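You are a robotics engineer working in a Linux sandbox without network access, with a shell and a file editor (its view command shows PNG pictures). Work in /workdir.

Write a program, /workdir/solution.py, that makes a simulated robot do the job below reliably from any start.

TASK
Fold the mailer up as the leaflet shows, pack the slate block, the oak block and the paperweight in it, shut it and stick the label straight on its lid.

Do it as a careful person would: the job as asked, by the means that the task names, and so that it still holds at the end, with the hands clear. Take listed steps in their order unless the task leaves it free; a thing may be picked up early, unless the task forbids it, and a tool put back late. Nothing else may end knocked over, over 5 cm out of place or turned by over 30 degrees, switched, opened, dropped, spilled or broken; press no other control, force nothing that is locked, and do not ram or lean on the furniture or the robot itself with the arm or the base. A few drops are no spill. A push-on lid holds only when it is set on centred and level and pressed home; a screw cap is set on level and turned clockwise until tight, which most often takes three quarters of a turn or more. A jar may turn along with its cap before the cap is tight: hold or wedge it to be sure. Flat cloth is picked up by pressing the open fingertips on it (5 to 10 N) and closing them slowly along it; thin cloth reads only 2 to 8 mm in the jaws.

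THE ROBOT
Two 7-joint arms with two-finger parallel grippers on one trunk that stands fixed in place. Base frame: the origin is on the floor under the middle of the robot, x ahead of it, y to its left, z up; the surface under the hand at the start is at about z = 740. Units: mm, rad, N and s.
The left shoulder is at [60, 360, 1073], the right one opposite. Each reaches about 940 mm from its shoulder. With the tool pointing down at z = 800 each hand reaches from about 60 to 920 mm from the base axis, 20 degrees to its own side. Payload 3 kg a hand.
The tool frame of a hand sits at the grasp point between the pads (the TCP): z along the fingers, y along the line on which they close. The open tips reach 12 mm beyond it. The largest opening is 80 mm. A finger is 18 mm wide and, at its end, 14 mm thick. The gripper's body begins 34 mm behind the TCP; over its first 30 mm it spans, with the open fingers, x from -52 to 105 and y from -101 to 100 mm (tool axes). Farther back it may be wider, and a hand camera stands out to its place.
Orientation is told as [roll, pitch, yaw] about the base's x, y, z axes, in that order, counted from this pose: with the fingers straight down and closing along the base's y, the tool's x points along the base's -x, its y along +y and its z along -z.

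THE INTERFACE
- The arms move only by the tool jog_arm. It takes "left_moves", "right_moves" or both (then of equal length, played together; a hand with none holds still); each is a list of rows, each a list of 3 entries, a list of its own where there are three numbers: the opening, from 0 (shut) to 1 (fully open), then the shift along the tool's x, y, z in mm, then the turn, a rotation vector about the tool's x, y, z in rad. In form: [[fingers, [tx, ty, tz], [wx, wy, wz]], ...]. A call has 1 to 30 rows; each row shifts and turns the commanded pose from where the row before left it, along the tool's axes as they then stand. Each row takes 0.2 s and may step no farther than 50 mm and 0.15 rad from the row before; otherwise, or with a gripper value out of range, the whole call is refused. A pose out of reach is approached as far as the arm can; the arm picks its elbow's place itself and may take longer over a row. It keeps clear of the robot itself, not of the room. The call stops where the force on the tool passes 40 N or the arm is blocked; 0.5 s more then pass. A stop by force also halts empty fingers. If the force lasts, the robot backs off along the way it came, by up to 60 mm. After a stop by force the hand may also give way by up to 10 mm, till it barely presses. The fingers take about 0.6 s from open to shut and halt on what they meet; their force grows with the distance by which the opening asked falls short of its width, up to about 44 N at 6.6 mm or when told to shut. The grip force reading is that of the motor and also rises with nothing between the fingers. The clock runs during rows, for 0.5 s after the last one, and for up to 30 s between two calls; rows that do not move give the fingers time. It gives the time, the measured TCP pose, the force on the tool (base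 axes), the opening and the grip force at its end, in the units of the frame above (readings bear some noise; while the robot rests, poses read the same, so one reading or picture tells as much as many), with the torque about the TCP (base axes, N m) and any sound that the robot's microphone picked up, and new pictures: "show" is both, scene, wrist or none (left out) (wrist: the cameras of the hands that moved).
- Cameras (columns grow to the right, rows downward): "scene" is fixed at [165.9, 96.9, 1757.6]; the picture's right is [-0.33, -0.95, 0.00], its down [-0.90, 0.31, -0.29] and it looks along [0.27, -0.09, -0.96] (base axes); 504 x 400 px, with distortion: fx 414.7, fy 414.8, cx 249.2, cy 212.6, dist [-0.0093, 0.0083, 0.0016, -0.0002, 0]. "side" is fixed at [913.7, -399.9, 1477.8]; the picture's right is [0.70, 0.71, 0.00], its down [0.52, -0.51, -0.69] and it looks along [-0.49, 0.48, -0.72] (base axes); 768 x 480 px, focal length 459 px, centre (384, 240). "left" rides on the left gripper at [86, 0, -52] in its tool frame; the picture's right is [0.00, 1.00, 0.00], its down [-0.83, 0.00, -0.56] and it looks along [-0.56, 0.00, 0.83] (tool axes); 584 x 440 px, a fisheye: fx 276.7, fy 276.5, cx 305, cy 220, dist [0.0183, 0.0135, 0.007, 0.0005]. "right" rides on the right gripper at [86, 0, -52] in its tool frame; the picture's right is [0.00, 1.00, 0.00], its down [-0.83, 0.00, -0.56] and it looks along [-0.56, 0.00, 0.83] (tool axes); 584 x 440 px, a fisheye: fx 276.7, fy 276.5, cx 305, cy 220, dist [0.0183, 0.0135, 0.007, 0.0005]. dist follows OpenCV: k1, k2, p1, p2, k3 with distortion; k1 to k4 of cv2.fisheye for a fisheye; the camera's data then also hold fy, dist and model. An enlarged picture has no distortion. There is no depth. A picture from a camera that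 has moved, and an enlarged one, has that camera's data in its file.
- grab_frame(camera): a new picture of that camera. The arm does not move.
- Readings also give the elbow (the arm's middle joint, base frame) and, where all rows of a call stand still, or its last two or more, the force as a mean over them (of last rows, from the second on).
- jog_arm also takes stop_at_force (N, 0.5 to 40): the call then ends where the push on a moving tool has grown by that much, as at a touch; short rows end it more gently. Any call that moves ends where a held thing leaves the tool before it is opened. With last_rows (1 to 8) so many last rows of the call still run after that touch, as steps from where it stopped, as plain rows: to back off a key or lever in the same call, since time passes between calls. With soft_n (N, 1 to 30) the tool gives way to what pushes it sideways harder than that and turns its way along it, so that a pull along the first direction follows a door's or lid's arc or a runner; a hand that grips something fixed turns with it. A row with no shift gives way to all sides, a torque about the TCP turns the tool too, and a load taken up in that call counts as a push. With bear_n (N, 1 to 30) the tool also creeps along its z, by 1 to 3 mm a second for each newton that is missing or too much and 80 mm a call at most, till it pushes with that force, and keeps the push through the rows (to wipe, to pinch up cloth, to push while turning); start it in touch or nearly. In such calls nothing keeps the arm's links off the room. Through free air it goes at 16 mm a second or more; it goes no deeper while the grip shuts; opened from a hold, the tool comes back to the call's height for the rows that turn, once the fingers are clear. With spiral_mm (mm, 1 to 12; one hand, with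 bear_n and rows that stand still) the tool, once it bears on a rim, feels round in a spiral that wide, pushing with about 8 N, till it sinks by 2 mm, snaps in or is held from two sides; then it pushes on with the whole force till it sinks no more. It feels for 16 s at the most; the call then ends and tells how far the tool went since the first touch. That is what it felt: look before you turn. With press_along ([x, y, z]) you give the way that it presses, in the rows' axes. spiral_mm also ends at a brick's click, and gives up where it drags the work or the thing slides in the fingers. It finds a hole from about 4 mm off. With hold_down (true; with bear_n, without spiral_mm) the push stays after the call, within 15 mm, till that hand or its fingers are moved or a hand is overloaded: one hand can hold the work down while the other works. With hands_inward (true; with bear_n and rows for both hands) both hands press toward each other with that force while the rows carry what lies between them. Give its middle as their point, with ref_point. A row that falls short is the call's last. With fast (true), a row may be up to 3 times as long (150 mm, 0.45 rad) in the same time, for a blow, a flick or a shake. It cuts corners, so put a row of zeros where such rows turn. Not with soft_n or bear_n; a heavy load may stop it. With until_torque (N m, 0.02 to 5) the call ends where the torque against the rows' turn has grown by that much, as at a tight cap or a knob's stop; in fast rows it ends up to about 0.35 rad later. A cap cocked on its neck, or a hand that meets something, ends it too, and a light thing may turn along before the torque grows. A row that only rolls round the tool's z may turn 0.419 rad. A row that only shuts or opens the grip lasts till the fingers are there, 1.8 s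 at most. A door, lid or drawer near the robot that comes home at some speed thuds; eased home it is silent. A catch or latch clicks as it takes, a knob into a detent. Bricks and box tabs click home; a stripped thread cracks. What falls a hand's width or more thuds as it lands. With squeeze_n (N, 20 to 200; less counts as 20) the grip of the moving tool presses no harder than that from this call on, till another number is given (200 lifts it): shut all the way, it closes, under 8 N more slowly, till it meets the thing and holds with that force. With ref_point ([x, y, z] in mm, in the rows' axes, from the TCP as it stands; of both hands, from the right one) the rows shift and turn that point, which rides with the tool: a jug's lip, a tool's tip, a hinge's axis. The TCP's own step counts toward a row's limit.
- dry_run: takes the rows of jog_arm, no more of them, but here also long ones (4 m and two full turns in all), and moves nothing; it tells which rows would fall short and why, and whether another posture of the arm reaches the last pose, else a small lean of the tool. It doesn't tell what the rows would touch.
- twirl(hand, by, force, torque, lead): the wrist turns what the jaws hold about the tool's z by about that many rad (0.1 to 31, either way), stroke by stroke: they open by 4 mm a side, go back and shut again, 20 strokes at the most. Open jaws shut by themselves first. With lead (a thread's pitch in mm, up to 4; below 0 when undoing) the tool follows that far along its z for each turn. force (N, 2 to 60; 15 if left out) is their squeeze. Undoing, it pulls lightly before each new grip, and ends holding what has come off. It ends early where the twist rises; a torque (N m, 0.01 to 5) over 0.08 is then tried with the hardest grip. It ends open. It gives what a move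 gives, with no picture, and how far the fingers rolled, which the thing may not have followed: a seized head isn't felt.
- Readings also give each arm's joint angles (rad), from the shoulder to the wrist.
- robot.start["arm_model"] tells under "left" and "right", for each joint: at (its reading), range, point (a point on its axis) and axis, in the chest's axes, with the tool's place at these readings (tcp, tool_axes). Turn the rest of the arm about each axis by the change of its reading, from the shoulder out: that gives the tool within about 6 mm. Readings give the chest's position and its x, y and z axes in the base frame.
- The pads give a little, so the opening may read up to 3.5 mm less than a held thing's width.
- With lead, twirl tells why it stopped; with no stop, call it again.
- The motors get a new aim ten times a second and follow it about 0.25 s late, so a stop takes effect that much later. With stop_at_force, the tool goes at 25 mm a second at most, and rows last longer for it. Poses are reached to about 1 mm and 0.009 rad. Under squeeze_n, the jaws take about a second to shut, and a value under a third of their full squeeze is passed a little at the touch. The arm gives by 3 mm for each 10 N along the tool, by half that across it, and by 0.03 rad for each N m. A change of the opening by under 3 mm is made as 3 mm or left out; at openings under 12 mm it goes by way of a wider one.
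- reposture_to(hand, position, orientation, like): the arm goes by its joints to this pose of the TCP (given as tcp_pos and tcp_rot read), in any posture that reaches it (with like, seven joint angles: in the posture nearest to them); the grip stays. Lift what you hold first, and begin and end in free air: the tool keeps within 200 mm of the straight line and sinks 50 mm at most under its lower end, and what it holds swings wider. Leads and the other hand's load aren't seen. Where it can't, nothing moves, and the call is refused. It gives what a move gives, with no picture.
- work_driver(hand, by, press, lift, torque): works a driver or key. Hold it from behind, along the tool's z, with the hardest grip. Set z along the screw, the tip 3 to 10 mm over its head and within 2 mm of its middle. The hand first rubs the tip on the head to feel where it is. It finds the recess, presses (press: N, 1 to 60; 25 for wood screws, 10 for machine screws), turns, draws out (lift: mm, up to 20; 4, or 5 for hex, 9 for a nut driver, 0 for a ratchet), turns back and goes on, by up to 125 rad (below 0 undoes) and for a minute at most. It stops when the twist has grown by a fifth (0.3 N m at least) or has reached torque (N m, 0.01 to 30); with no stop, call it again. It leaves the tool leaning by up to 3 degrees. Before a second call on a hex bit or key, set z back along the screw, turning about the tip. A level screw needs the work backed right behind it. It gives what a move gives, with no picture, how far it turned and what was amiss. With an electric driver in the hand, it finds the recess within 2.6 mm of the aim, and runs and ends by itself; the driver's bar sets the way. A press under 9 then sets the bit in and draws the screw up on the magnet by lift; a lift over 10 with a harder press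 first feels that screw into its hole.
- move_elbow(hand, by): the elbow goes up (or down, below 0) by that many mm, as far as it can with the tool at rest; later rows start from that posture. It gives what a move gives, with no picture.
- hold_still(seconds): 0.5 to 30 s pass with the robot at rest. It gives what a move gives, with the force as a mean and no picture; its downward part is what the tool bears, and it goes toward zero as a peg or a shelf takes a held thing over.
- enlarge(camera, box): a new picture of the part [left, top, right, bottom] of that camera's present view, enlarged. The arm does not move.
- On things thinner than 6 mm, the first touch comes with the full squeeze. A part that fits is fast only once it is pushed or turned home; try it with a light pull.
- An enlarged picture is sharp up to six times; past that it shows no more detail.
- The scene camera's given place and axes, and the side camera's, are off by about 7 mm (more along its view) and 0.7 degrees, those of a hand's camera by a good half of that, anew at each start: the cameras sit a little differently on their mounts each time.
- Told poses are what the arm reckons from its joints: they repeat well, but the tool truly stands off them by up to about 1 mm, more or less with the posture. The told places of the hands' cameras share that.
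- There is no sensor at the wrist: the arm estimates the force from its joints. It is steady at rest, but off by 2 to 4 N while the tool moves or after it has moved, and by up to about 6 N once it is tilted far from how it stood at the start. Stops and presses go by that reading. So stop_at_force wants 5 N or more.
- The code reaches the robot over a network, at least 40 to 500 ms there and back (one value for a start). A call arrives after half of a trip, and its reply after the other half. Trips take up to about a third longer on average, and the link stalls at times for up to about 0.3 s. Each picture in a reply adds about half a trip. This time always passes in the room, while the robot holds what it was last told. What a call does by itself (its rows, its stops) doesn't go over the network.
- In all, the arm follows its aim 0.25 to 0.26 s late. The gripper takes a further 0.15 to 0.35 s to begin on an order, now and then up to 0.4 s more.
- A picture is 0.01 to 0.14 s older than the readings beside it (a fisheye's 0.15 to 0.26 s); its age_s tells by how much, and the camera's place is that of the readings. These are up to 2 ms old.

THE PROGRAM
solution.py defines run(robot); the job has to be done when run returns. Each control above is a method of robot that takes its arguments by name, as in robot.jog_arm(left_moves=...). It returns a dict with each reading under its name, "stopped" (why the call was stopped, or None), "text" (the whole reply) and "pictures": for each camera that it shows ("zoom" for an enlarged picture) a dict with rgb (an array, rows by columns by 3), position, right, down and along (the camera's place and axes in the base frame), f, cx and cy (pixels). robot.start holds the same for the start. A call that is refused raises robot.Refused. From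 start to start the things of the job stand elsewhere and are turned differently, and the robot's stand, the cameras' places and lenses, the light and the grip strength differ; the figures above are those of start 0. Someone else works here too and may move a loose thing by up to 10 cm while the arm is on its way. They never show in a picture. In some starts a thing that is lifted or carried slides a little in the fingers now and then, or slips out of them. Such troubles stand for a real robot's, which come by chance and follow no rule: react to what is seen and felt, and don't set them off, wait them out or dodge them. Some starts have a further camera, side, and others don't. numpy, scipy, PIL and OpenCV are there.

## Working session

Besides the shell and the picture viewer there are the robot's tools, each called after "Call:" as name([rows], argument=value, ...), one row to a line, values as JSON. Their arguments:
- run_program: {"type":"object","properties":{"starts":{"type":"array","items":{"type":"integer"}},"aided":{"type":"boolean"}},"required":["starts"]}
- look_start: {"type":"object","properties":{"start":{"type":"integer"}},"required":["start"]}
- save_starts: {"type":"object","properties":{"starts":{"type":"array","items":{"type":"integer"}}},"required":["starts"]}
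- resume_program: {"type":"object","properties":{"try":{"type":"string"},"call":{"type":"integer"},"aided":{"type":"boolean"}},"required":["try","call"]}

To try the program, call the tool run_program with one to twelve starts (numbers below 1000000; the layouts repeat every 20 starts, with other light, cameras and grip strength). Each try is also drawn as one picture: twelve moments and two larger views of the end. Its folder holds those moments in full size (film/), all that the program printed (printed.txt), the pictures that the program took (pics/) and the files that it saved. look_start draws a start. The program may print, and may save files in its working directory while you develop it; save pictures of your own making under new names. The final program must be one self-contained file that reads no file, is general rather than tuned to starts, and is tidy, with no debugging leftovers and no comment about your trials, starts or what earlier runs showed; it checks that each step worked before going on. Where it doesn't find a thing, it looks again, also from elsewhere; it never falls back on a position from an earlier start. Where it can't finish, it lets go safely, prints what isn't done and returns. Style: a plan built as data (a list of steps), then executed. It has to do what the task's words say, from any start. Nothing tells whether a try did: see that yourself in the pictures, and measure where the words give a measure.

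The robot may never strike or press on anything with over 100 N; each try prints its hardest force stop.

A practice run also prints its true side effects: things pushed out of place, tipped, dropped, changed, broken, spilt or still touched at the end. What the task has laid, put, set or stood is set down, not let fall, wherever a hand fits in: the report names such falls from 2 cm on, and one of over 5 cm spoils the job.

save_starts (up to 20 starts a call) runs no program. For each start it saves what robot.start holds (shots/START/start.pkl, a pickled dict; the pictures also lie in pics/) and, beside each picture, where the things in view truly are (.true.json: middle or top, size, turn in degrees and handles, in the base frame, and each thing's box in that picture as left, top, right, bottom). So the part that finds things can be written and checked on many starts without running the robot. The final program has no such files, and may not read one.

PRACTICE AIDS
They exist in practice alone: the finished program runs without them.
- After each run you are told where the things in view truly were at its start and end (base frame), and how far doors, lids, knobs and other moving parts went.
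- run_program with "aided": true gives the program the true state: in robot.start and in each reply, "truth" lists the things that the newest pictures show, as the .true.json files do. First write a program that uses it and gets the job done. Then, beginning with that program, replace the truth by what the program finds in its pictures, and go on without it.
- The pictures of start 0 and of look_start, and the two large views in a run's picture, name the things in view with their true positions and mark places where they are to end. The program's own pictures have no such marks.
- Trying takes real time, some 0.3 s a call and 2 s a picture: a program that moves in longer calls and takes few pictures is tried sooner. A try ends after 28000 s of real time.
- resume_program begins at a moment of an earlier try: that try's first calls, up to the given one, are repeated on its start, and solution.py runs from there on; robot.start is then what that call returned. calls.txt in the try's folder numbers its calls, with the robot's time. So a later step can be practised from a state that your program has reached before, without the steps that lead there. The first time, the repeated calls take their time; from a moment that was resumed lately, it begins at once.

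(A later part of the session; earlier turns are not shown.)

View /workdir/tmp/sheet0.png

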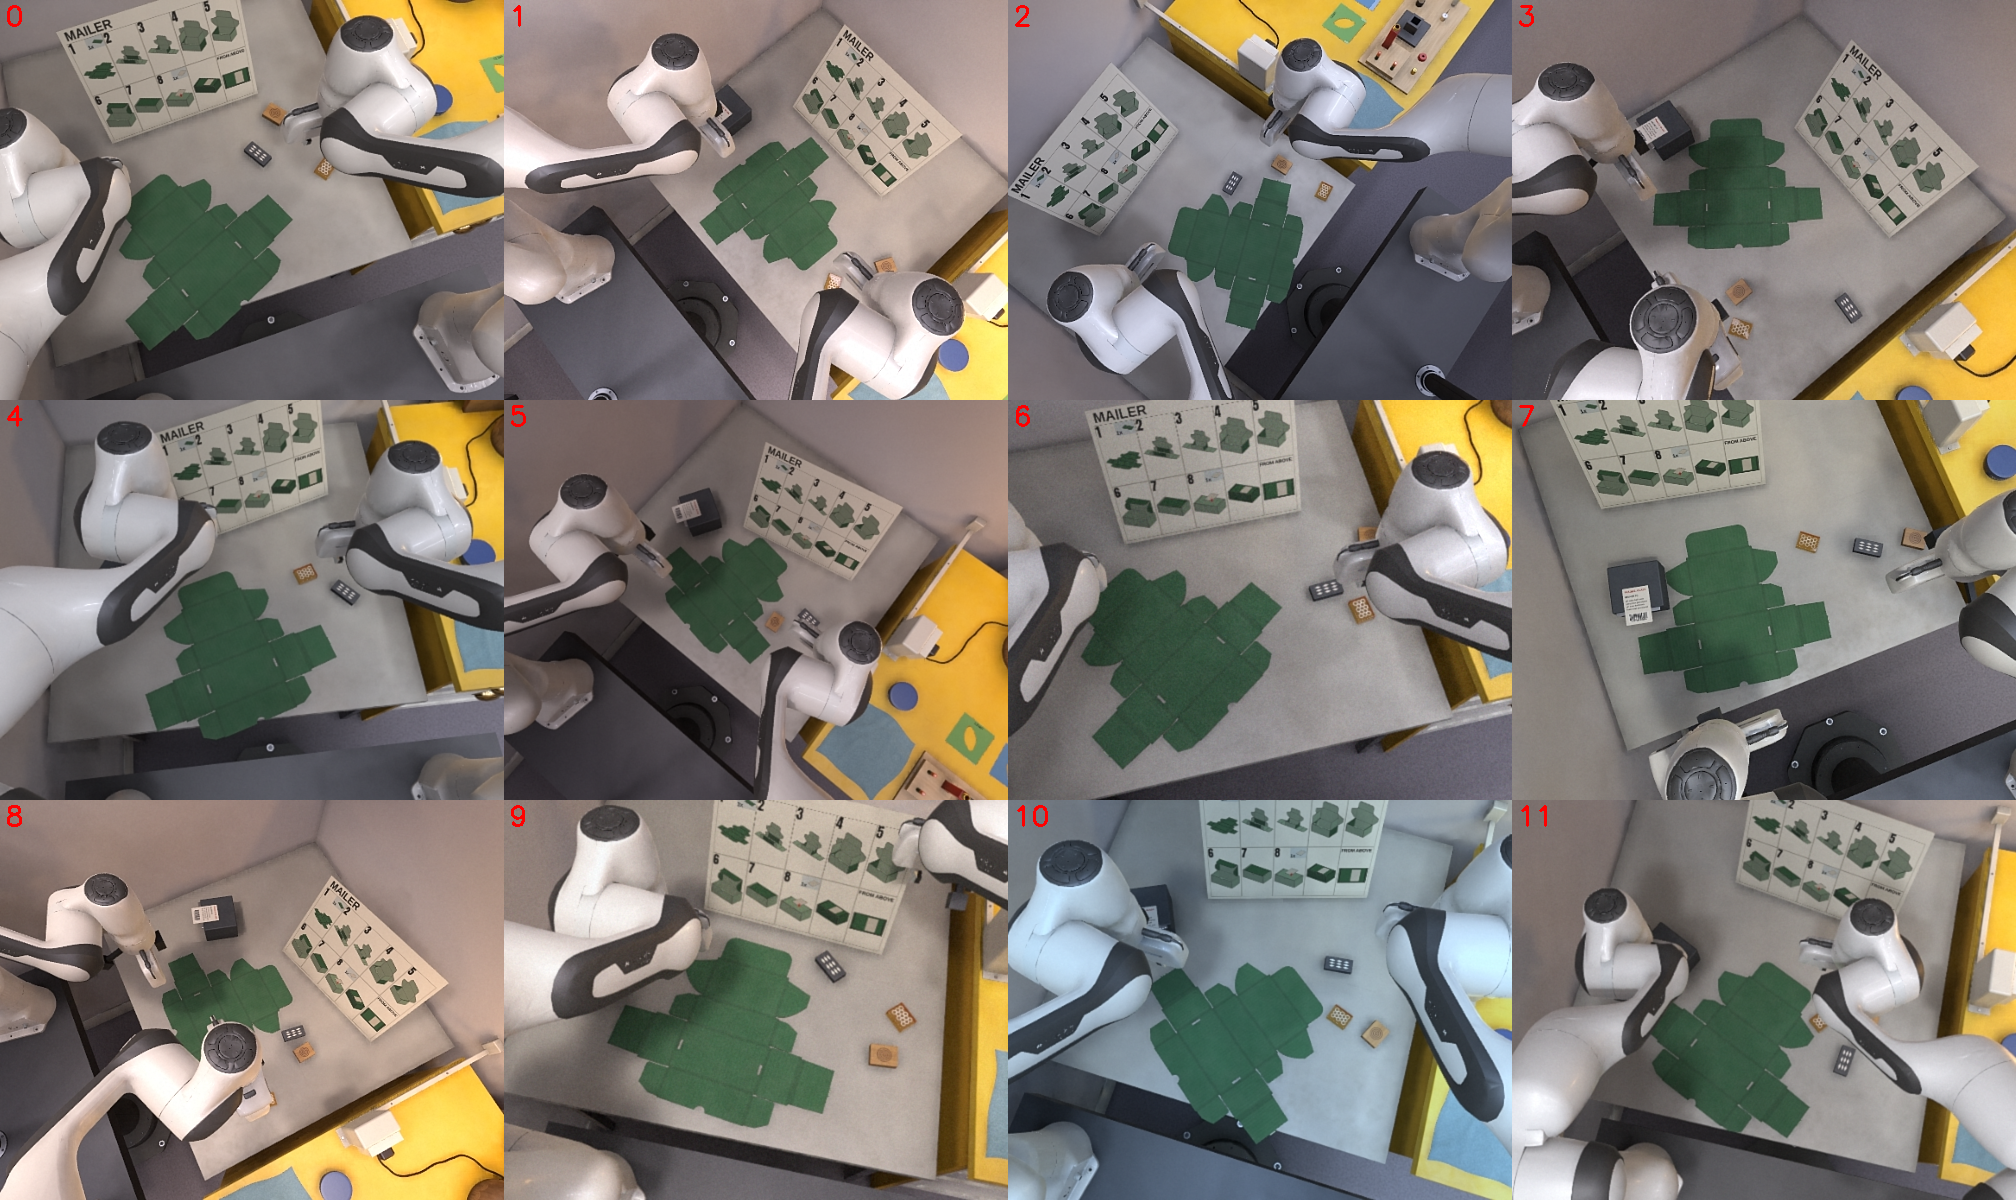

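View /workdir/tmp/sheet1.png

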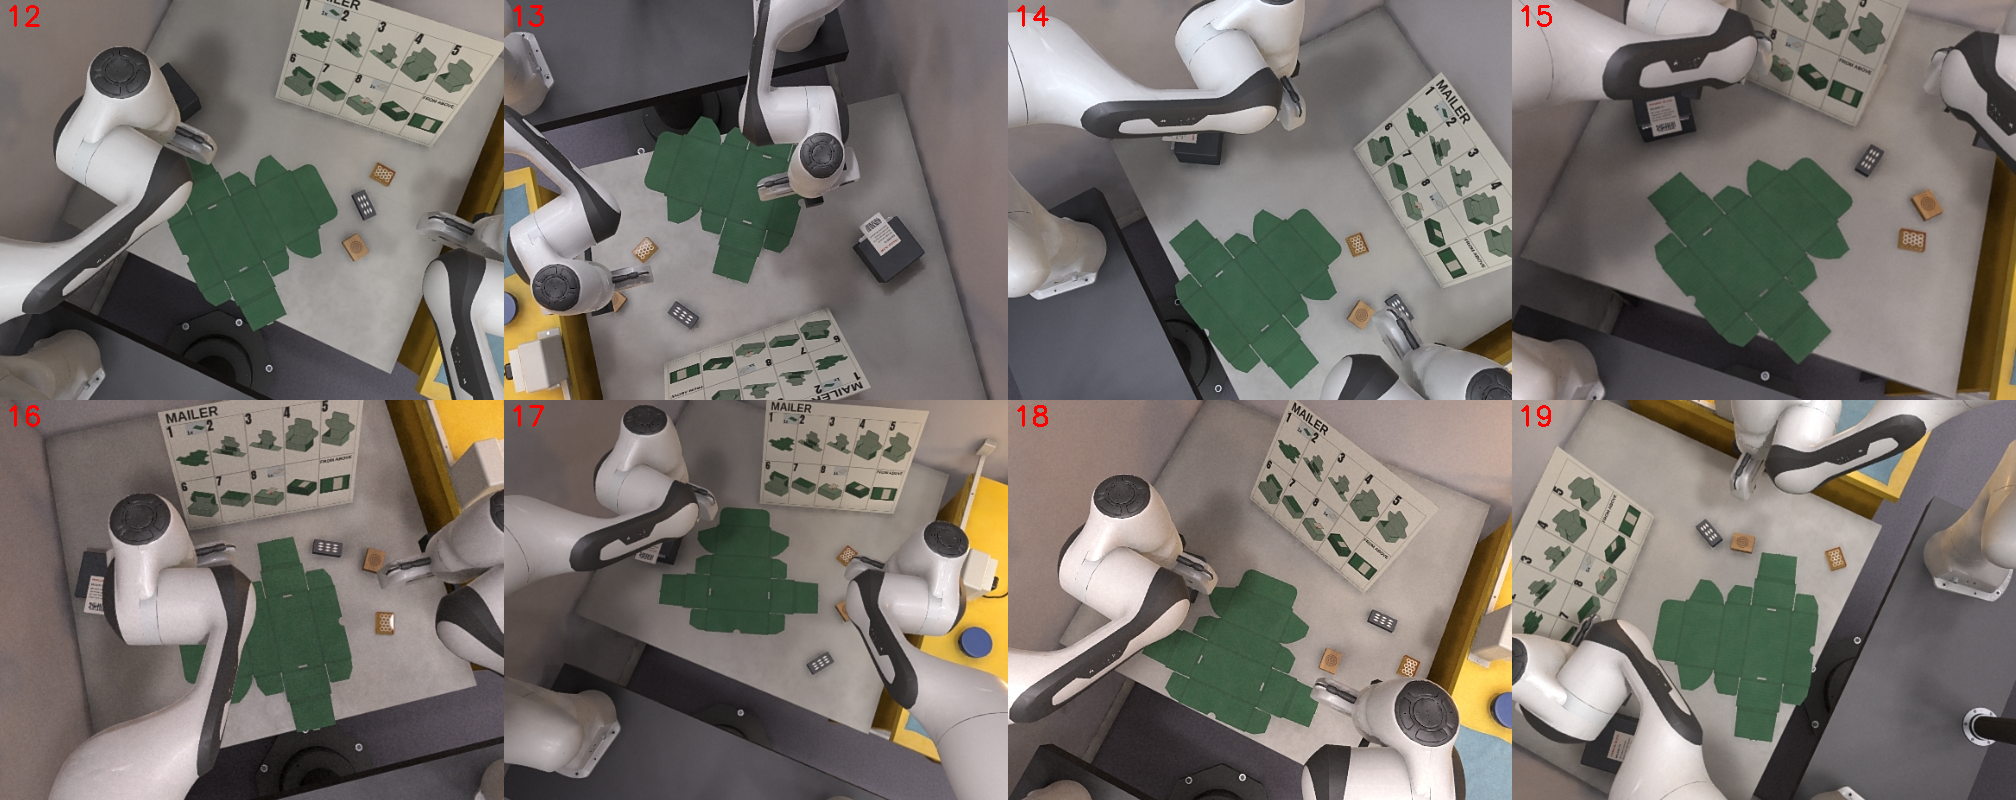

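```bash
cd /workdir; cat > solution.py <<'E'
import json
def run(robot):
    for box in ([1090-1008,0,1310-1008,150],[105,0,205,75],[195,0,295,75],[105,55,205,135],[195,45,295,125],[60,150,290,380]):
        r=robot.enlarge(camera='scene',box=box)
        print(r['text'][:300])
    for t in robot.start['truth'] if isinstance(robot.start['truth'],list) else robot.start['truth']['things']:
        print(t)
E
```

```text
(no output)
```

Call:
run_program(starts=[6], aided=true)

```text
start 6: the program ran to its end; ended at 2 s after 6 calls; force stops 0; side effects: none; picture: runs/002_start6/film.png
truly, at the start (base frame, mm): mailer middle [562.0, 141.0, 741.0], turned -55.0 degrees; slate block middle [675.0, -180.0, 748.0], turned -86.0 degrees; mailer inside top [565.0, 143.0, 743.0], turned -55.0 degrees; oak block middle [784.0, -316.0, 748.0], turned -102.0 degrees; paperweight middle [612.0, -241.0, 749.0], turned -172.0 degrees; label middle [742.0, 436.0, 815.0], turned -100.0 degrees; silver polish tin lid middle [655.0, -500.0, 879.0], turned -90.0 degrees; mailer left lid wing middle [638.0, 324.0, 741.0], turned to 0.0 degrees (shut 90.0, open 0.0); silver polish tin middle [655.0, -500.0, 870.0], turned -90.0 degrees; mailer left back ear middle [566.0, 281.0, 741.0], turned to 0.0 degrees (shut 90.0, open 0.0); polishing cloth middle [485.0, -504.0, 861.0], its own corners [[386.0, -397.0, 861.0], [375.0, -591.0, 861.0], [572.0, -604.0, 862.0], [583.0, -410.0, 862.0]], 100% lying open; mailer lid middle [700.0, 237.0, 741.0], turned to -0.0 degrees (shut 90.0, open 0.0); lamp plug middle [790.0, -460.0, 932.0], turned 0.0 degrees; mailer back wall middle [631.0, 190.0, 741.0], turned to -0.0 degrees (shut 90.0, open 0.0); label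 feeder middle [782.0, 429.0, 777.0], turned -100.0 degrees; mailer left outer wall middle [489.0, 245.0, 741.0], turned to -0.0 degrees (shut 90.0, open 0.0)
truly, at the end (base frame, mm): mailer middle [562.0, 141.0, 741.0], turned -55.0 degrees; slate block middle [675.0, -180.0, 748.0], turned -86.0 degrees; mailer inside top [565.0, 143.0, 743.0], turned -55.0 degrees; oak block middle [784.0, -316.0, 748.0], turned -102.0 degrees; paperweight middle [612.0, -241.0, 749.0], turned -172.0 degrees; label middle [742.0, 436.0, 815.0], turned -100.0 degrees; silver polish tin lid middle [655.0, -500.0, 879.0], turned -90.0 degrees; mailer left lid wing middle [638.0, 324.0, 741.0], turned to 0.0 degrees (shut 90.0, open 0.0); silver polish tin middle [655.0, -500.0, 870.0], turned -90.0 degrees; mailer left back ear middle [566.0, 281.0, 741.0], turned to 0.0 degrees (shut 90.0, open 0.0); polishing cloth middle [485.0, -504.0, 861.0], its own corners [[386.0, -397.0, 861.0], [375.0, -591.0, 861.0], [572.0, -604.0, 862.0], [583.0, -410.0, 862.0]], 100% lying open; mailer lid middle [700.0, 237.0, 741.0], turned to -0.0 degrees (shut 90.0, open 0.0); lamp plug middle [790.0, -460.0, 932.0], turned 0.0 degrees; mailer back wall middle [631.0, 190.0, 741.0], turned to -0.0 degrees (shut 90.0, open 0.0); label feeder middle [782.0, 429.0, 777.0], turned -100.0 degrees; mailer left outer wall middle [489.0, 245.0, 741.0], turned to -0.0 degrees (shut 90.0, open 0.0)
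truly, parts that move: mailer left lid wing turns from 90 (shut) to 0 (open) degrees: 0 at the start, 0 to 0 on the way, 0 at the end; mailer left back ear turns from 90 (shut) to 0 (open) degrees: 0 at the start, 0 to 0 on the way, 0 at the end; mailer lid turns from 90 (shut) to 0 (open) degrees: -0 at the start, -0 to -0 on the way, -0 at the end; mailer back wall turns from 90 (shut) to 0 (open) degrees: -0 at the start, -0 to -0 on the way, -0 at the end; mailer left outer wall turns from 90 (shut) to 0 (open) degrees: -0 at the start, -0 to -0 on the way, -0 at the end
ock', 'centre': [675.0, -180.0, 748.0], 'size': [70.0, 34.0, 16.0], 'yaw': -86.0, 'tilt': 0, 'foot_top_z': [740.0, 756.0]}
{'name': 'mailer inside', 'top': [565.0, 143.0, 743.0], 'size': [142.0, 76.0], 'yaw': -55.0}
{'name': 'oak block', 'centre': [784.0, -316.0, 748.0], 'size': [56.0, 44.0, 16.0], 'yaw': -102.0, 'tilt': 0, 'foot_top_z': [740.0, 756.0]}
{'name': 'paperweight', 'centre': [612.0, -241.0, 749.0], 'size': [52.0, 40.0, 18.0], 'yaw': -172.0, 'tilt': 0, 'foot_top_z': [740.0, 758.0]}
{'name': 'label', 'centre': [742.0, 436.0, 815.0], 'size': [60.0, 85.0, 0.0], 'yaw': -100.0, 'tilt': 0, 'foot_top_z': [814.0, 816.0]}
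{'name': 'silver polish tin lid', 'centre': [655.0, -500.0, 879.0], 'size': [80.0, 78.0, 10.0], 'yaw': -90.0, 'tilt': 0, 'foot_top_z': [874.0, 884.0]}
{'name': 'mailer left lid wing', 'centre': [638.0, 324.0, 741.0], 'handles': [[631.0, 351.0, 741.0]], 'moves': 'turns', 'axis': [0.82, 0.57, 0.0], 'pivot': [651.0, 304.0, 741.0], 'now': 0.0, 'shut_open': [90.0, 0.0]}
{'name': 'silver polish tin', 'centre': [655.0, -500.0, 870.0], 'size': [74.0, 74.0, 21.0], 'yaw': -90.0, 'tilt': 0, 'foot_top_z': [860.0, 881.0]}
{'name': 'mailer left back ear', 'centre': [566.0, 281.0, 741.0], 'handles': [[553.0, 292.0, 741.0]], 'moves': 'turns', 'axis': [0.82, 0.57, 0.0], 'pivot': [580.0, 263.0, 741.0], 'now': 0.0, 'shut_open': [90.0, 0.0]}
{'name': 'polishing cloth', 'centre': [485.0, -504.0, 861.0], 'corners': [[583.0, -410.0, 862.0], [386.0, -397.0, 861.0], [375.0, -591.0, 861.0], [572.0, -604.0, 862.0]], 'top_z': 864.0, 'own_corners': [[386.0, -397.0, 861.0], [375.0, -591.0, 861.0], [572.0, -604.0, 862.0], [583.0, -410.0, 862.0]], 'lies_open': 1.0}
{'name': 'mailer lid', 'centre': [700.0, 237.0, 741.0], 'moves': 'turns', 'axis': [0.57, -0.82, 0.0], 'pivot': [659.0, 209.0, 741.0], 'now': -0.0, 'shut_open': [90.0, 0.0]}
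{'name': 'lamp plug', 'centre': [790.0, -460.0, 932.0], 'size': [34.0, 38.0, 43.0], 'yaw': 0.0, 'tilt': 90, 'foot_top_z': [913.0, 951.0]}
{'name': 'mailer back wall', 'centre': [631.0, 190.0, 741.0], 'moves': 'turns', 'axis': [0.57, -0.82, 0.0], 'pivot': [604.0, 170.0, 741.0], 'now': -0.0, 'shut_open': [90.0, 0.0]}
{'name': 'label feeder', 'centre': [782.0, 429.0, 777.0], 'size': [120.0, 118.0, 75.0], 'yaw': -100.0, 'tilt': 0, 'foot_top_z': [740.0, 815.0]}
{'name': 'mailer left outer wall', 'centre': [489.0, 245.0, 741.0], 'moves': 'turns', 'axis': [0.82, 0.57, 0.0], 'pivot': [508.0, 217.0, 741.0], 'now': -0.0, 'shut_open': [90.0, 0.0]}
```

```bash
cd /workdir; ls runs/002_start6 runs/002_start6/pics; cat runs/002_start6/calls.txt; python3 -c "
import cv2,glob
for f in sorted(glob.glob('runs/002_start6/pics/*.png')): print(f,cv2.imread(f).shape)"; cat runs/002_start6/pics/001*.json
```

```text
runs/002_start6:
calls.txt
film
film.png
pics
printed.txt
solution.py

runs/002_start6/pics:
000_left.json
000_left.png
000_right.json
000_right.png
000_scene.json
000_scene.png
000_side.json
000_side.png
001_zoom.json
001_zoom.png
002_zoom.json
002_zoom.png
003_zoom.json
003_zoom.png
004_zoom.json
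004_zoom.png
005_zoom.json
005_zoom.png
006_zoom.json
006_zoom.png
1 0.2 s enlarge
2 0.5 s enlarge
3 0.9 s enlarge
4 1.2 s enlarge
5 1.5 s enlarge
6 1.8 s enlarge
runs/002_start6/pics/000_left.png (440, 584, 3)
runs/002_start6/pics/000_right.png (440, 584, 3)
runs/002_start6/pics/000_scene.png (400, 504, 3)
runs/002_start6/pics/000_side.png (480, 768, 3)
runs/002_start6/pics/001_zoom.png (396, 504, 3)
runs/002_start6/pics/002_zoom.png (396, 504, 3)
runs/002_start6/pics/003_zoom.png (396, 504, 3)
runs/002_start6/pics/004_zoom.png (396, 504, 3)
runs/002_start6/pics/005_zoom.png (396, 504, 3)
runs/002_start6/pics/006_zoom.png (396, 504, 3)
{"position": [225.2, 71.6, 1771.8], "right": [-0.2093, -0.9779, 0.0], "down": [-0.9015, 0.193, -0.3873], "along": [0.3787, -0.0811, -0.922], "f": 1186.7, "cx": 383.0, "cy": 489.9, "age_s": 0.039}
```

```bash
cd /workdir; python3 -c "
import cv2,numpy as np
I=[cv2.resize(cv2.imread(f'runs/002_start6/pics/00{i}_zoom.png'),None,fx=1.6,fy=1.6,interpolation=cv2.INTER_CUBIC) for i in range(1,7)]
cv2.imwrite('tmp/a.png',np.vstack([np.hstack([I[1],I[2]]),np.hstack([I[3],I[4]])]))
cv2.imwrite('tmp/b.png',I[5])"
```

```text
(no output)
```

View /workdir/tmp/a.png

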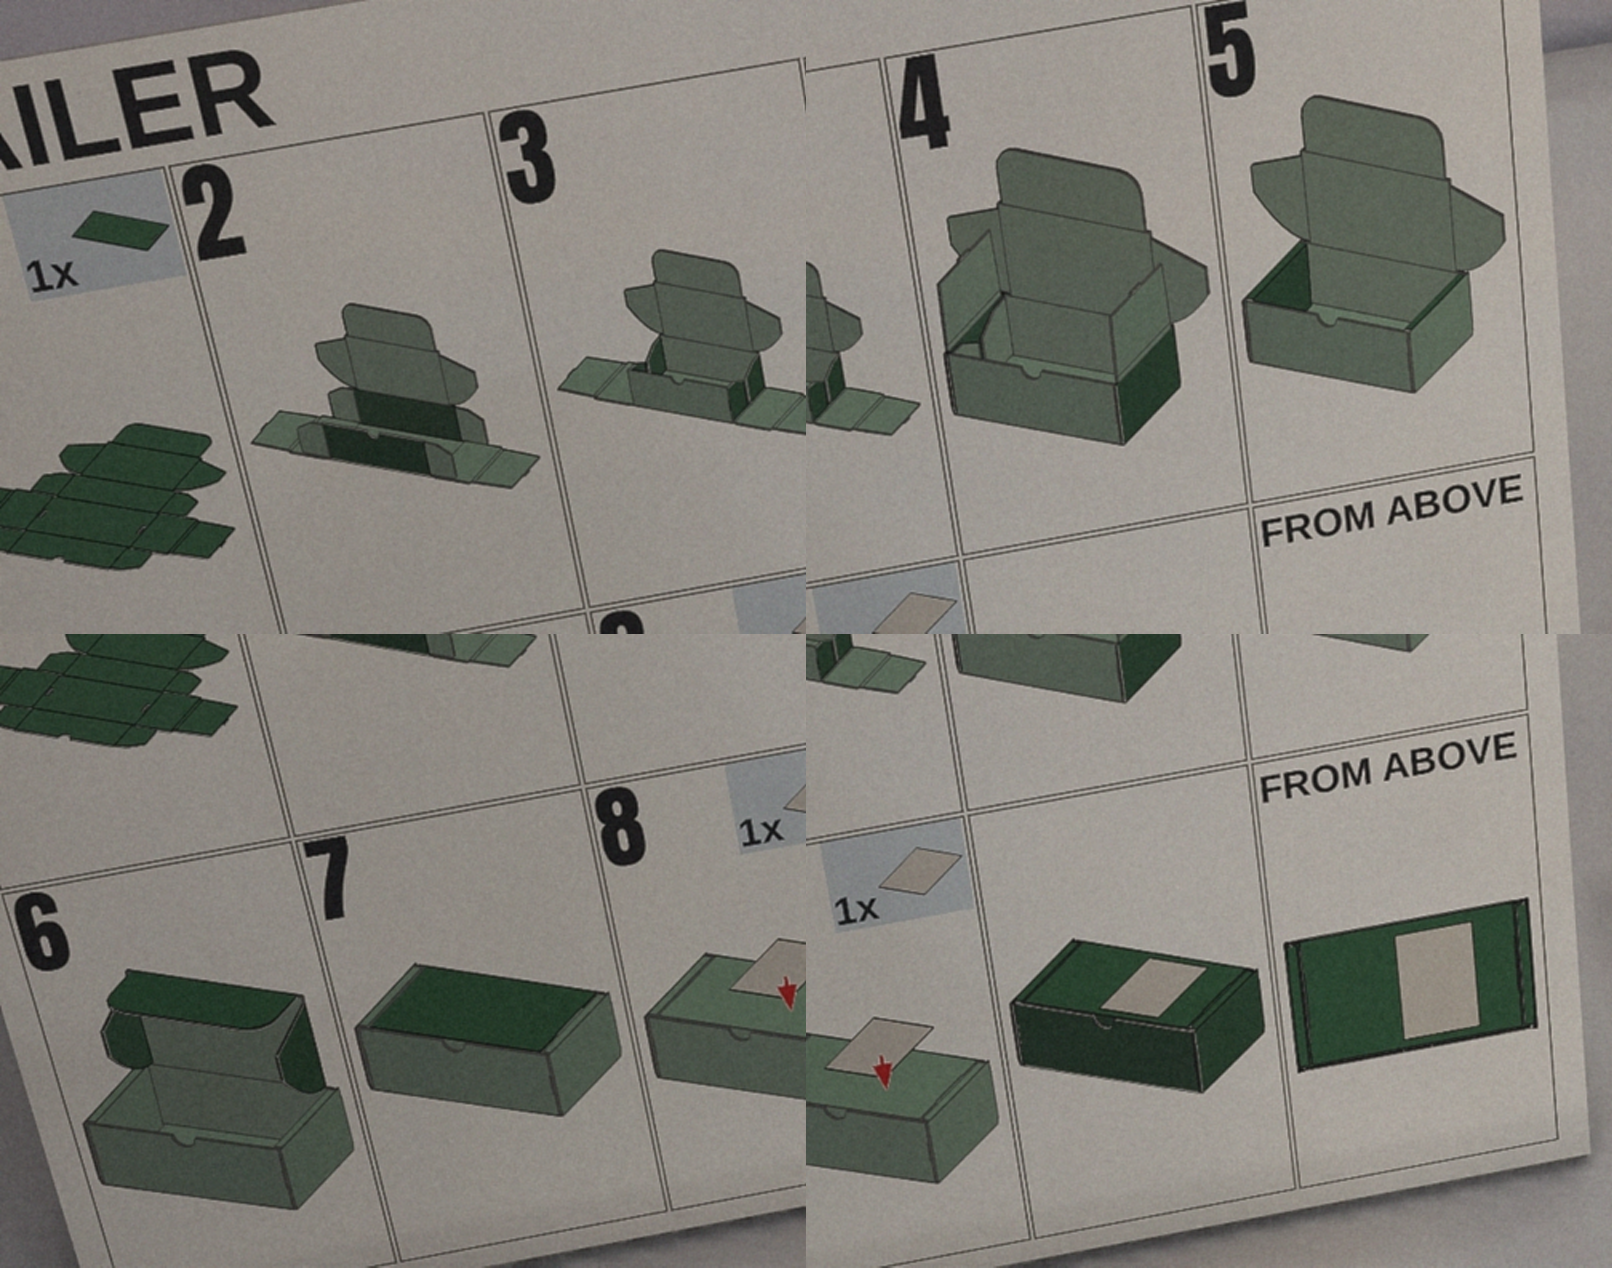

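View /workdir/tmp/b.png

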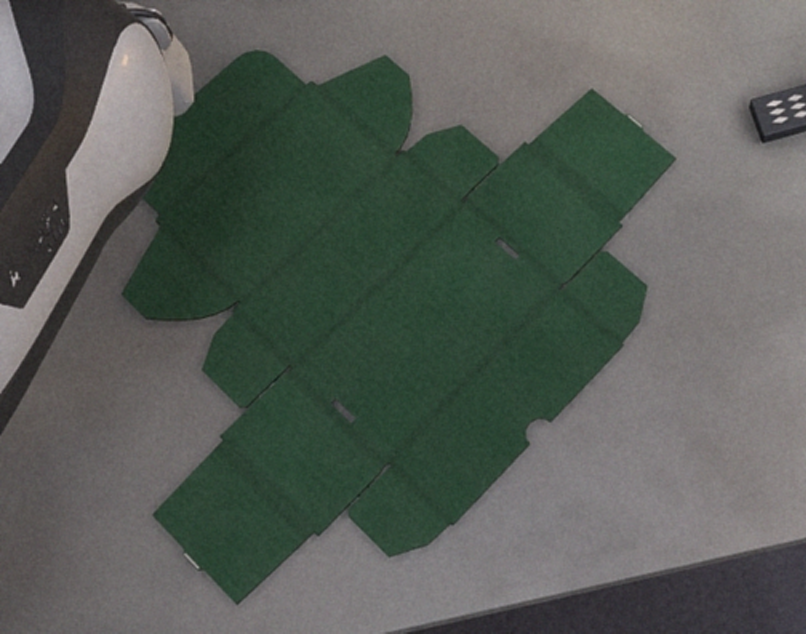

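```bash
cd /workdir; cat > tmp/geo.py <<'E'
import pickle,json,cv2,numpy as np,collections
P=collections.defaultdict(list)
for i in range(20):
    T={}
    for c in ['scene','side','left','right']:
        for t in json.load(open(f'shots/{i}/pics/000_{c}.true.json'))['things']: T[t['name']]=t
    m=T['mailer']; a=np.radians(m['yaw']); R=np.array([[np.cos(a),-np.sin(a),0],[np.sin(a),np.cos(a),0],[0,0,1]]); c=np.array(m['centre'])
    for n,t in T.items():
        if n.startswith('mailer ') and 'pivot' in t:
            P[n].append(np.r_[R.T@(np.array(t['centre'])-c),R.T@(np.array(t['pivot'])-c),R.T@np.array(t['axis']),R.T@(np.array(t.get('handles',[c])[0])-c),t['now']])
        if n=='mailer inside': P[n].append(R.T@(np.array(t['top'])-c))
np.set_printoptions(precision=1,suppress=True,linewidth=200)
for n,v in sorted(P.items()): print(n,len(v),np.mean(v,0))
E
python3 tmp/geo.py; python3 -c "
import json
for c in ['scene']:
  print([ (t['name']) for t in json.load(open('/workdir/shots/7/pics/000_%s.true.json'%c))['things']])"
```

```text
mailer back wall 8 [ 0.3 85.   0.   0.3 51.4  0.   1.  -0.   0.   0.   0.   0.   0. ]
mailer front wall 9 [ -0.  -84.7   0.   -0.1 -51.4   0.   -1.    0.    0.    0.    0.    0.    0. ]
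mailer inside 20 [0.  3.9 1.9]
mailer left back ear 12 [-112.7   83.4    0.   -89.8   85.7    0.    -0.     1.     0.  -129.3   79.6    0.     0. ]
mailer left front ear 11 [-112.8  -83.3    0.   -90.1  -85.7    0.     0.     1.     0.  -129.5  -79.7    0.     0. ]
mailer left inner wall 11 [-199.7   -0.    -0.1 -167.1    0.     0.    -0.     1.     0.  -225.2    0.1   -0.1    0. ]
mailer left lid wing 13 [-106.5  167.8    0.   -82.   166.7    0.    -0.     1.     0.  -131.9  177.2    0.     0. ]
mailer left outer wall 14 [-126.9    0.1    0.   -93.2    0.     0.     0.     1.     0.     0.     0.     0.     0. ]
mailer left wall top 12 [-163.8    0.2    0.  -160.3    0.1    0.     0.     1.     0.     0.     0.     0.     0. ]
mailer lid 8 [  0.  168.3   0.   -0.1 118.3   0.    1.   -0.    0.    0.    0.    0.    0. ]
mailer right back ear 5 [112.8  83.4   0.   89.7  86.    0.   -0.   -1.    0.  129.2  79.7   0.    0. ]
mailer right front ear 4 [112.5 -83.6   0.   89.6 -86.    0.   -0.   -1.    0.  129.  -80.    0.    0. ]
mailer right inner wall 11 [199.7  -0.5   0.  167.1  -0.5   0.   -0.   -1.    0.  225.   -0.5   0.    0. ]
mailer right lid wing 5 [106.4 168.1   0.   81.8 166.7   0.    0.   -1.    0.  131.5 177.5   0.    0. ]
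mailer right outer wall 9 [127.1  -0.1   0.   93.5   0.    0.   -0.   -1.    0.    0.    0.    0.    0. ]
mailer right wall top 10 [164.   -0.3   0.  160.3  -0.3   0.   -0.   -1.    0.    0.    0.    0.    0. ]
mailer tuck flap 6 [  0.2 248.    0.    0.1 217.9   0.    1.   -0.    0.    0.2 270.    0.    0. ]
['mailer', 'slate block', 'mailer inside', 'oak block', 'paperweight', 'label', 'mailer front wall', 'mailer left front ear', 'mailer right inner wall', 'mailer right front ear', 'mailer right wall top', 'mailer left outer wall', 'polishing cloth', 'mailer left wall top', 'mailer right outer wall', 'mailer left inner wall']
```

View /workdir/runs/002_start6/film.png

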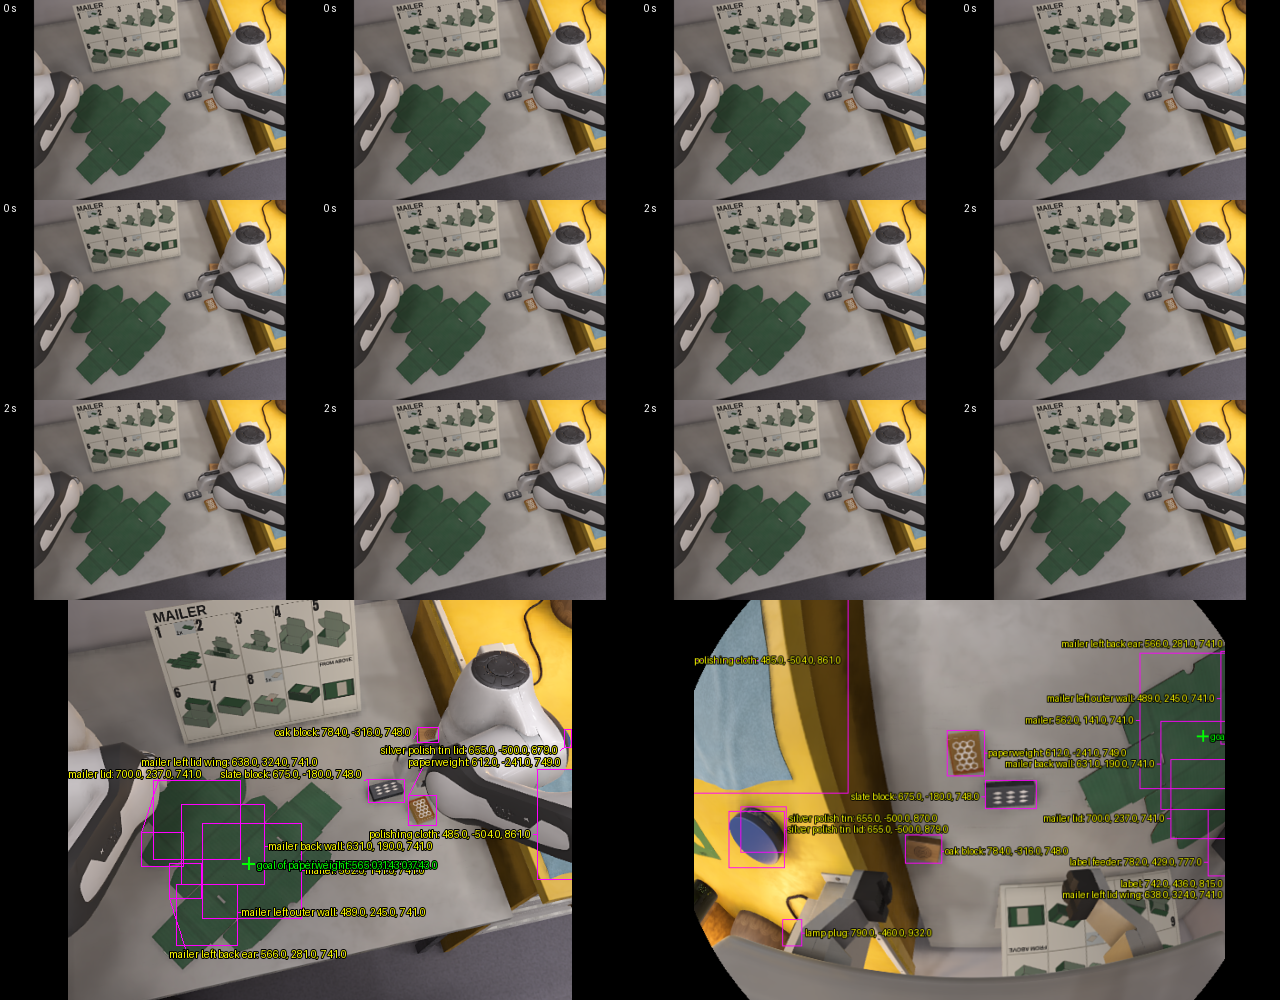

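```bash
cd /workdir; pip list 2>/dev/null | head -30; which gcc g++ cc
cat > lib.py <<'E'
import numpy as np, cv2, json, pickle
from scipy.spatial.transform import Rotation as Rot
np.set_printoptions(precision=1, suppress=True, linewidth=200)
R0 = np.diag([-1., 1., -1.])
def unit(v):
    v = np.asarray(v, float); return v / np.linalg.norm(v)
def rot(axis, deg):
    return Rot.from_rotvec(unit(axis) * np.radians(deg)).as_matrix()
def frame(z, y=None, x=None):
    z = unit(z)
    if y is not None:
        y = np.asarray(y, float); y = unit(y - z * (y @ z)); x = np.cross(y, z)
    else:
        x = np.asarray(x, float); x = unit(x - z * (x @ z)); y = np.cross(z, x)
    return np.column_stack([x, y, z])
def rpy2R(r): return Rot.from_euler('xyz', r).as_matrix() @ R0
def R2rpy(R): return Rot.from_matrix(R @ R0).as_euler('xyz')
class Bot:
    def __init__(s, robot):
        s.robot = robot; s.r = robot.start; s.cmd = {}; s.grip = {}
        for h in ('left', 'right'):
            s.sync(h); s.grip[h] = min(1., s.r[h + '_gripper_width'] / 79.9)
            if s.grip[h] < .03: s.grip[h] = 0.
    def pose(s, h): return np.array(s.r[h + '_tcp_pos'], float), rpy2R(s.r[h + '_tcp_rot'])
    def force(s, h): return np.array(s.r[h + '_wrist_force'], float)
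    def sync(s, h): s.cmd[h] = s.pose(h)
    def go(s, left=None, right=None, step=40., turn=.13, **kw):
        """left/right: lists of (p, R, grip); None entries keep the last"""
        W = {h: w for h, w in (('left', left), ('right', right)) if w is not None}
        W = {h: (w if isinstance(w, list) else [w]) for h, w in W.items()}
        n = max(len(w) for w in W.values())
        rows = {h: [] for h in W}; poses = {h: [] for h in W}
        cur = {h: (*s.cmd[h], s.grip[h]) for h in W}
        for i in range(n):
            tg = {}; k = 1
            for h, w in W.items():
                t = w[min(i, len(w) - 1)]
                t = tuple(cur[h][j] if j >= len(t) or t[j] is None else t[j] for j in range(3))
                tg[h] = (np.asarray(t[0], float), t[1], t[2])
                k = max(k, int(np.ceil(np.linalg.norm(tg[h][0] - cur[h][0]) / step - 1e-6)), int(np.ceil(Rot.from_matrix(cur[h][1].T @ t[1]).magnitude() / turn - 1e-6)))
            for h in W:
                p0, Ra, g0 = cur[h]; p1, Rb, g1 = tg[h]
                w = Rot.from_matrix(Ra.T @ Rb).as_rotvec() / k; Rw = Rot.from_rotvec(w).as_matrix(); R = Ra
                for j in range(k):
                    rows[h].append([float(g1), (R.T @ (p1 - p0) / k).tolist(), w.tolist()]); R = R @ Rw
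                    poses[h].append((p0 + (p1 - p0) * (j + 1) / k, R, g1))
                cur[h] = tg[h]
        N = len(next(iter(rows.values())))
        show = kw.pop('show', None)
        for a in range(0, N, 30):
            b = min(N, a + 30)
            k2 = dict(kw)
            if show and b == N: k2['show'] = show
            s.r = s.robot.jog_arm(**{h + '_moves': rows[h][a:b] for h in W}, **k2)
            for h in W:
                s.cmd[h] = poses[h][b - 1][:2]; s.grip[h] = poses[h][b - 1][2]
            if s.r['stopped']:
                print('STOP', s.r['stopped'])
                for h in W: s.sync(h)
                break
        return s.r
    def rep(s, tag='', hands=('left', 'right')):
        o = f"{tag} t={s.r['t']}"
        for h in hands:
            p, R = s.pose(h)
            o += f" | {h[0]} p{p} e{p - s.cmd[h][0]} r{np.degrees(Rot.from_matrix(R @ s.cmd[h][1].T).as_rotvec())} F{s.force(h)} w{s.r[h + '_gripper_width']}"
        print(o)
def things(r):
    t = r.get('truth') or []
    if isinstance(t, dict): t = t['things']
    return {x['name']: x for x in t}
def angles(r):
    return {n.replace('mailer ', ''): x['now'] for n, x in things(r).items() if 'now' in x}
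E
cat > exp.sh <<'E'
#!/bin/bash
# builds solution.py from lib.py + experiment
cat /workdir/lib.py "$@" > /workdir/solution.py
E
chmod +x exp.sh
cat > tmp/e1.py <<'E'
def run(robot):
    b = Bot(robot); T = things(robot.start)
    print(type(robot.start['truth']), len(T), list(T))
    m = T['mailer']; c = np.array(m['centre']); a = m['yaw']
    Rm = rot([0,0,1], a)
    # camera straight down over the blank
    Rd = rot([0,1,0], 34) @ R0
    def campose(pos, R): return np.array(pos) - R @ np.array([86,0,-52.]), R, 1.
    b.go(right=([500,-330,1100], R0, 1.), left=campose(c + Rm @ [0,80,330], Rd), show='wrist'); b.rep('top')
    r = robot.enlarge(camera='left', box=[80,40,530,400]); print(list(things(r)))
    r = robot.enlarge(camera='left', box=[80,40,305,220]); print(list(things(r)))
    r = robot.enlarge(camera='left', box=[305,40,530,220]); print(list(things(r)))
    r = robot.enlarge(camera='left', box=[80,200,305,380]); print(list(things(r)))
    r = robot.enlarge(camera='left', box=[305,200,530,380]); print(list(things(r)))
    L = np.array(T['label']['centre'])
    b.go(left=campose(L + [-20,0,200], Rd), show='wrist'); b.rep('label')
    r = robot.enlarge(camera='left', box=[205,150,405,310])
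    Rs = rot([0,1,0], -25) @ R0
    b.go(left=campose(L + [-230,-60,110], Rs), show='wrist'); b.rep('label2')
    r = robot.enlarge(camera='left', box=[255,130,495,310])
    # look at the right hand's fingers
    b.go(right=([640,-60,940], rot([0,0,1],0) @ R0, 0.5), left=campose([430,170,1000], rot([0,0,1],-50)@rot([0,1,0], -40) @ R0), show='wrist'); b.rep('fingers')
    r = robot.enlarge(camera='left', box=[205,120,405,280])
    print(r['text'])
E
./exp.sh tmp/e1.py
```

```text
which: no gcc in (/usr/local/sbin:/usr/local/bin:/usr/sbin:/usr/bin:/sbin:/bin)
which: no g++ in (/usr/local/sbin:/usr/local/bin:/usr/sbin:/usr/bin:/sbin:/bin)
which: no cc in (/usr/local/sbin:/usr/local/bin:/usr/sbin:/usr/bin:/sbin:/bin)
```

Call:
run_program(starts=[18], aided=true)

```text
start 18: the program ran to its end; ended at 16 s after 12 calls; force stops 0; side effects: none; picture: runs/003_start18/film.png
truly, at the start (base frame, mm): mailer middle [523.0, 149.0, 741.0], turned -88.0 degrees; slate block middle [814.0, -150.0, 748.0], turned -90.0 degrees; mailer inside top [527.0, 149.0, 743.0], turned -88.0 degrees; oak block middle [659.0, -68.0, 748.0], turned -178.0 degrees; paperweight middle [729.0, -253.0, 749.0], turned -1.0 degrees; label middle [647.0, 379.0, 815.0], turned -83.0 degrees; label feeder middle [687.0, 384.0, 777.0], turned -83.0 degrees; mailer left back ear middle [602.0, 264.0, 741.0], turned to 0.0 degrees (shut 90.0, open 0.0); mailer right inner wall middle [531.0, -51.0, 741.0], turned to -0.0 degrees (shut 90.0, open 0.0); mailer left lid wing middle [687.0, 261.0, 741.0], turned to 0.0 degrees (shut 90.0, open 0.0); mailer right wall top middle [529.0, -15.0, 741.0], turned to -0.0 degrees (shut 90.0, open 0.0); mailer left wall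 top middle [517.0, 312.0, 741.0], turned to -0.0 degrees (shut 90.0, open 0.0); mailer left outer wall middle [518.0, 276.0, 741.0], turned to -0.0 degrees (shut 90.0, open 0.0); mailer left inner wall middle [516.0, 348.0, 741.0], turned to -0.0 degrees (shut 90.0, open 0.0); mailer right outer wall middle [528.0, 22.0, 741.0], turned to -0.0 degrees (shut 90.0, open 0.0); mailer back wall middle [608.0, 152.0, 741.0], turned to -0.0 degrees (shut 90.0, open 0.0)
truly, at the end (base frame, mm): mailer middle [523.0, 149.0, 741.0], turned -88.0 degrees; slate block middle [814.0, -150.0, 748.0], turned -90.0 degrees; mailer inside top [527.0, 149.0, 743.0], turned -88.0 degrees; oak block middle [659.0, -68.0, 748.0], turned -178.0 degrees; paperweight middle [729.0, -253.0, 749.0], turned -1.0 degrees; label middle [647.0, 379.0, 815.0], turned -83.0 degrees; mailer right back ear middle [611.0, 39.0, 741.0], turned to 0.0 degrees (shut 90.0, open 0.0); mailer right inner wall middle [531.0, -51.0, 741.0], turned to -0.0 degrees (shut 90.0, open 0.0); mailer right wall top middle [529.0, -15.0, 741.0], turned to -0.0 degrees (shut 90.0, open 0.0); mailer right lid wing middle [695.0, 48.0, 741.0], turned to 0.0 degrees (shut 90.0, open 0.0); mailer right outer wall middle [528.0, 22.0, 741.0], turned to -0.0 degrees (shut 90.0, open 0.0); mailer front wall middle [438.0, 145.0, 741.0], turned to 0.0 degrees (shut 90.0, open 0.0); mailer right front ear middle [444.0, 33.0, 741.0], turned to -0.0 degrees (shut 90.0, open 0.0); mailer back wall middle [608.0, 152.0, 741.0], turned to -0.0 degrees (shut 90.0, open 0.0); mailer lid middle [691.0, 155.0, 741.0], turned to -0.0 degrees (shut 90.0, open 0.0); mailer tuck flap middle [771.0, 158.0, 741.0], turned to -0.0 degrees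 (shut 90.0, open 0.0)
truly, parts that move: mailer left back ear turns from 90 (shut) to 0 (open) degrees: 0 at the start, 0 to 0 on the way, 0 at the end; mailer right inner wall turns from 90 (shut) to 0 (open) degrees: -0 at the start, -0 to -0 on the way, -0 at the end; mailer left lid wing turns from 90 (shut) to 0 (open) degrees: 0 at the start, 0 to 0 on the way, 0 at the end; mailer right wall top turns from 90 (shut) to 0 (open) degrees: -0 at the start, -0 to -0 on the way, -0 at the end; mailer left wall top turns from 90 (shut) to 0 (open) degrees: -0 at the start, -0 to -0 on the way, -0 at the end; mailer left outer wall turns from 90 (shut) to 0 (open) degrees: -0 at the start, -0 to -0 on the way, -0 at the end; mailer left inner wall turns from 90 (shut) to 0 (open) degrees: -0 at the start, -0 to -0 on the way, -0 at the end; mailer right outer wall turns from 90 (shut) to 0 (open) degrees: -0 at the start, -0 to -0 on the way, -0 at the end
 ear', 'mailer right inner wall', 'mailer left lid wing', 'mailer right wall top', 'mailer left wall top', 'mailer left outer wall', 'mailer left inner wall', 'mailer right outer wall', 'mailer back wall']
top t=2.8 | l p[645.1 152.3 979.5] e[-0.1  0.5 -0.3] r[-0.1  0.   0.2] F[0.2 0.5 1.4] w80.0 | r p[ 500.2 -329.2 1100.1] e[0.2 0.8 0.1] r[-0.   0.  -0.2] F[ 0.7 -0.9 -0.5] w80.0
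['mailer', 'slate block', 'mailer inside', 'oak block', 'paperweight', 'label', 'mailer back wall', 'mailer lid', 'mailer right lid wing', 'mailer left lid wing', 'mailer right back ear', 'mailer left back ear', 'mailer tuck flap', 'polishing cloth', 'mailer right outer wall', 'mailer left outer wall']
['mailer', 'slate block', 'mailer inside', 'oak block', 'paperweight', 'label', 'mailer back wall', 'mailer lid', 'mailer right lid wing', 'mailer left lid wing', 'mailer right back ear', 'mailer left back ear', 'mailer tuck flap', 'polishing cloth', 'mailer right outer wall', 'mailer left outer wall']
['mailer', 'slate block', 'mailer inside', 'oak block', 'paperweight', 'label', 'mailer back wall', 'mailer lid', 'mailer right lid wing', 'mailer left lid wing', 'mailer right back ear', 'mailer left back ear', 'mailer tuck flap', 'polishing cloth', 'mailer right outer wall', 'mailer left outer wall']
['mailer', 'slate block', 'mailer inside', 'oak block', 'paperweight', 'label', 'mailer back wall', 'mailer lid', 'mailer right lid wing', 'mailer left lid wing', 'mailer right back ear', 'mailer left back ear', 'mailer tuck flap', 'polishing cloth', 'mailer right outer wall', 'mailer left outer wall']
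['mailer', 'slate block', 'mailer inside', 'oak block', 'paperweight', 'label', 'mailer back wall', 'mailer lid', 'mailer right lid wing', 'mailer left lid wing', 'mailer right back ear', 'mailer left back ear', 'mailer tuck flap', 'polishing cloth', 'mailer right outer wall', 'mailer left outer wall']
label t=7.6 | l p[669.6 377.9 924.5] e[ 0.4 -1.1  0.7] r[-0.1  0.   0.2] F[ 0.2  0.9 -0.2] w80.0 | r p[ 500.6 -328.5 1100.2] e[0.6 1.5 0.2] r[ 0.1 -0.  -0.2] F[ 0.1 -0.8  0.3] w80.0
label2 t=11.5 | l p[516.8 319.  914.6] e[-0.1  0.   0.4] r[0.1 0.3 0.2] F[-3.4 -0.7  1.4] w80.0 | r p[ 500.6 -328.5 1100.2] e[0.6 1.5 0.2] r[ 0.1 -0.  -0.2] F[-1.3 -1.5 -0.3] w80.0
fingers t=15.2 | l p[ 494.2   93.4 1015.8] e[ 0.4 -0.5  0.4] r[-0.  -0.1  0.3] F[-1.2  0.8 -0.9] w80.0 | r p[641.5 -60.2 940.6] e[ 1.5 -0.2  0.6] r[ 0.1 -0.1  0.1] F[ 1.1 -0.5 -0.9] w40.0
2.68 times; it has an f, cx and cy of its own
```

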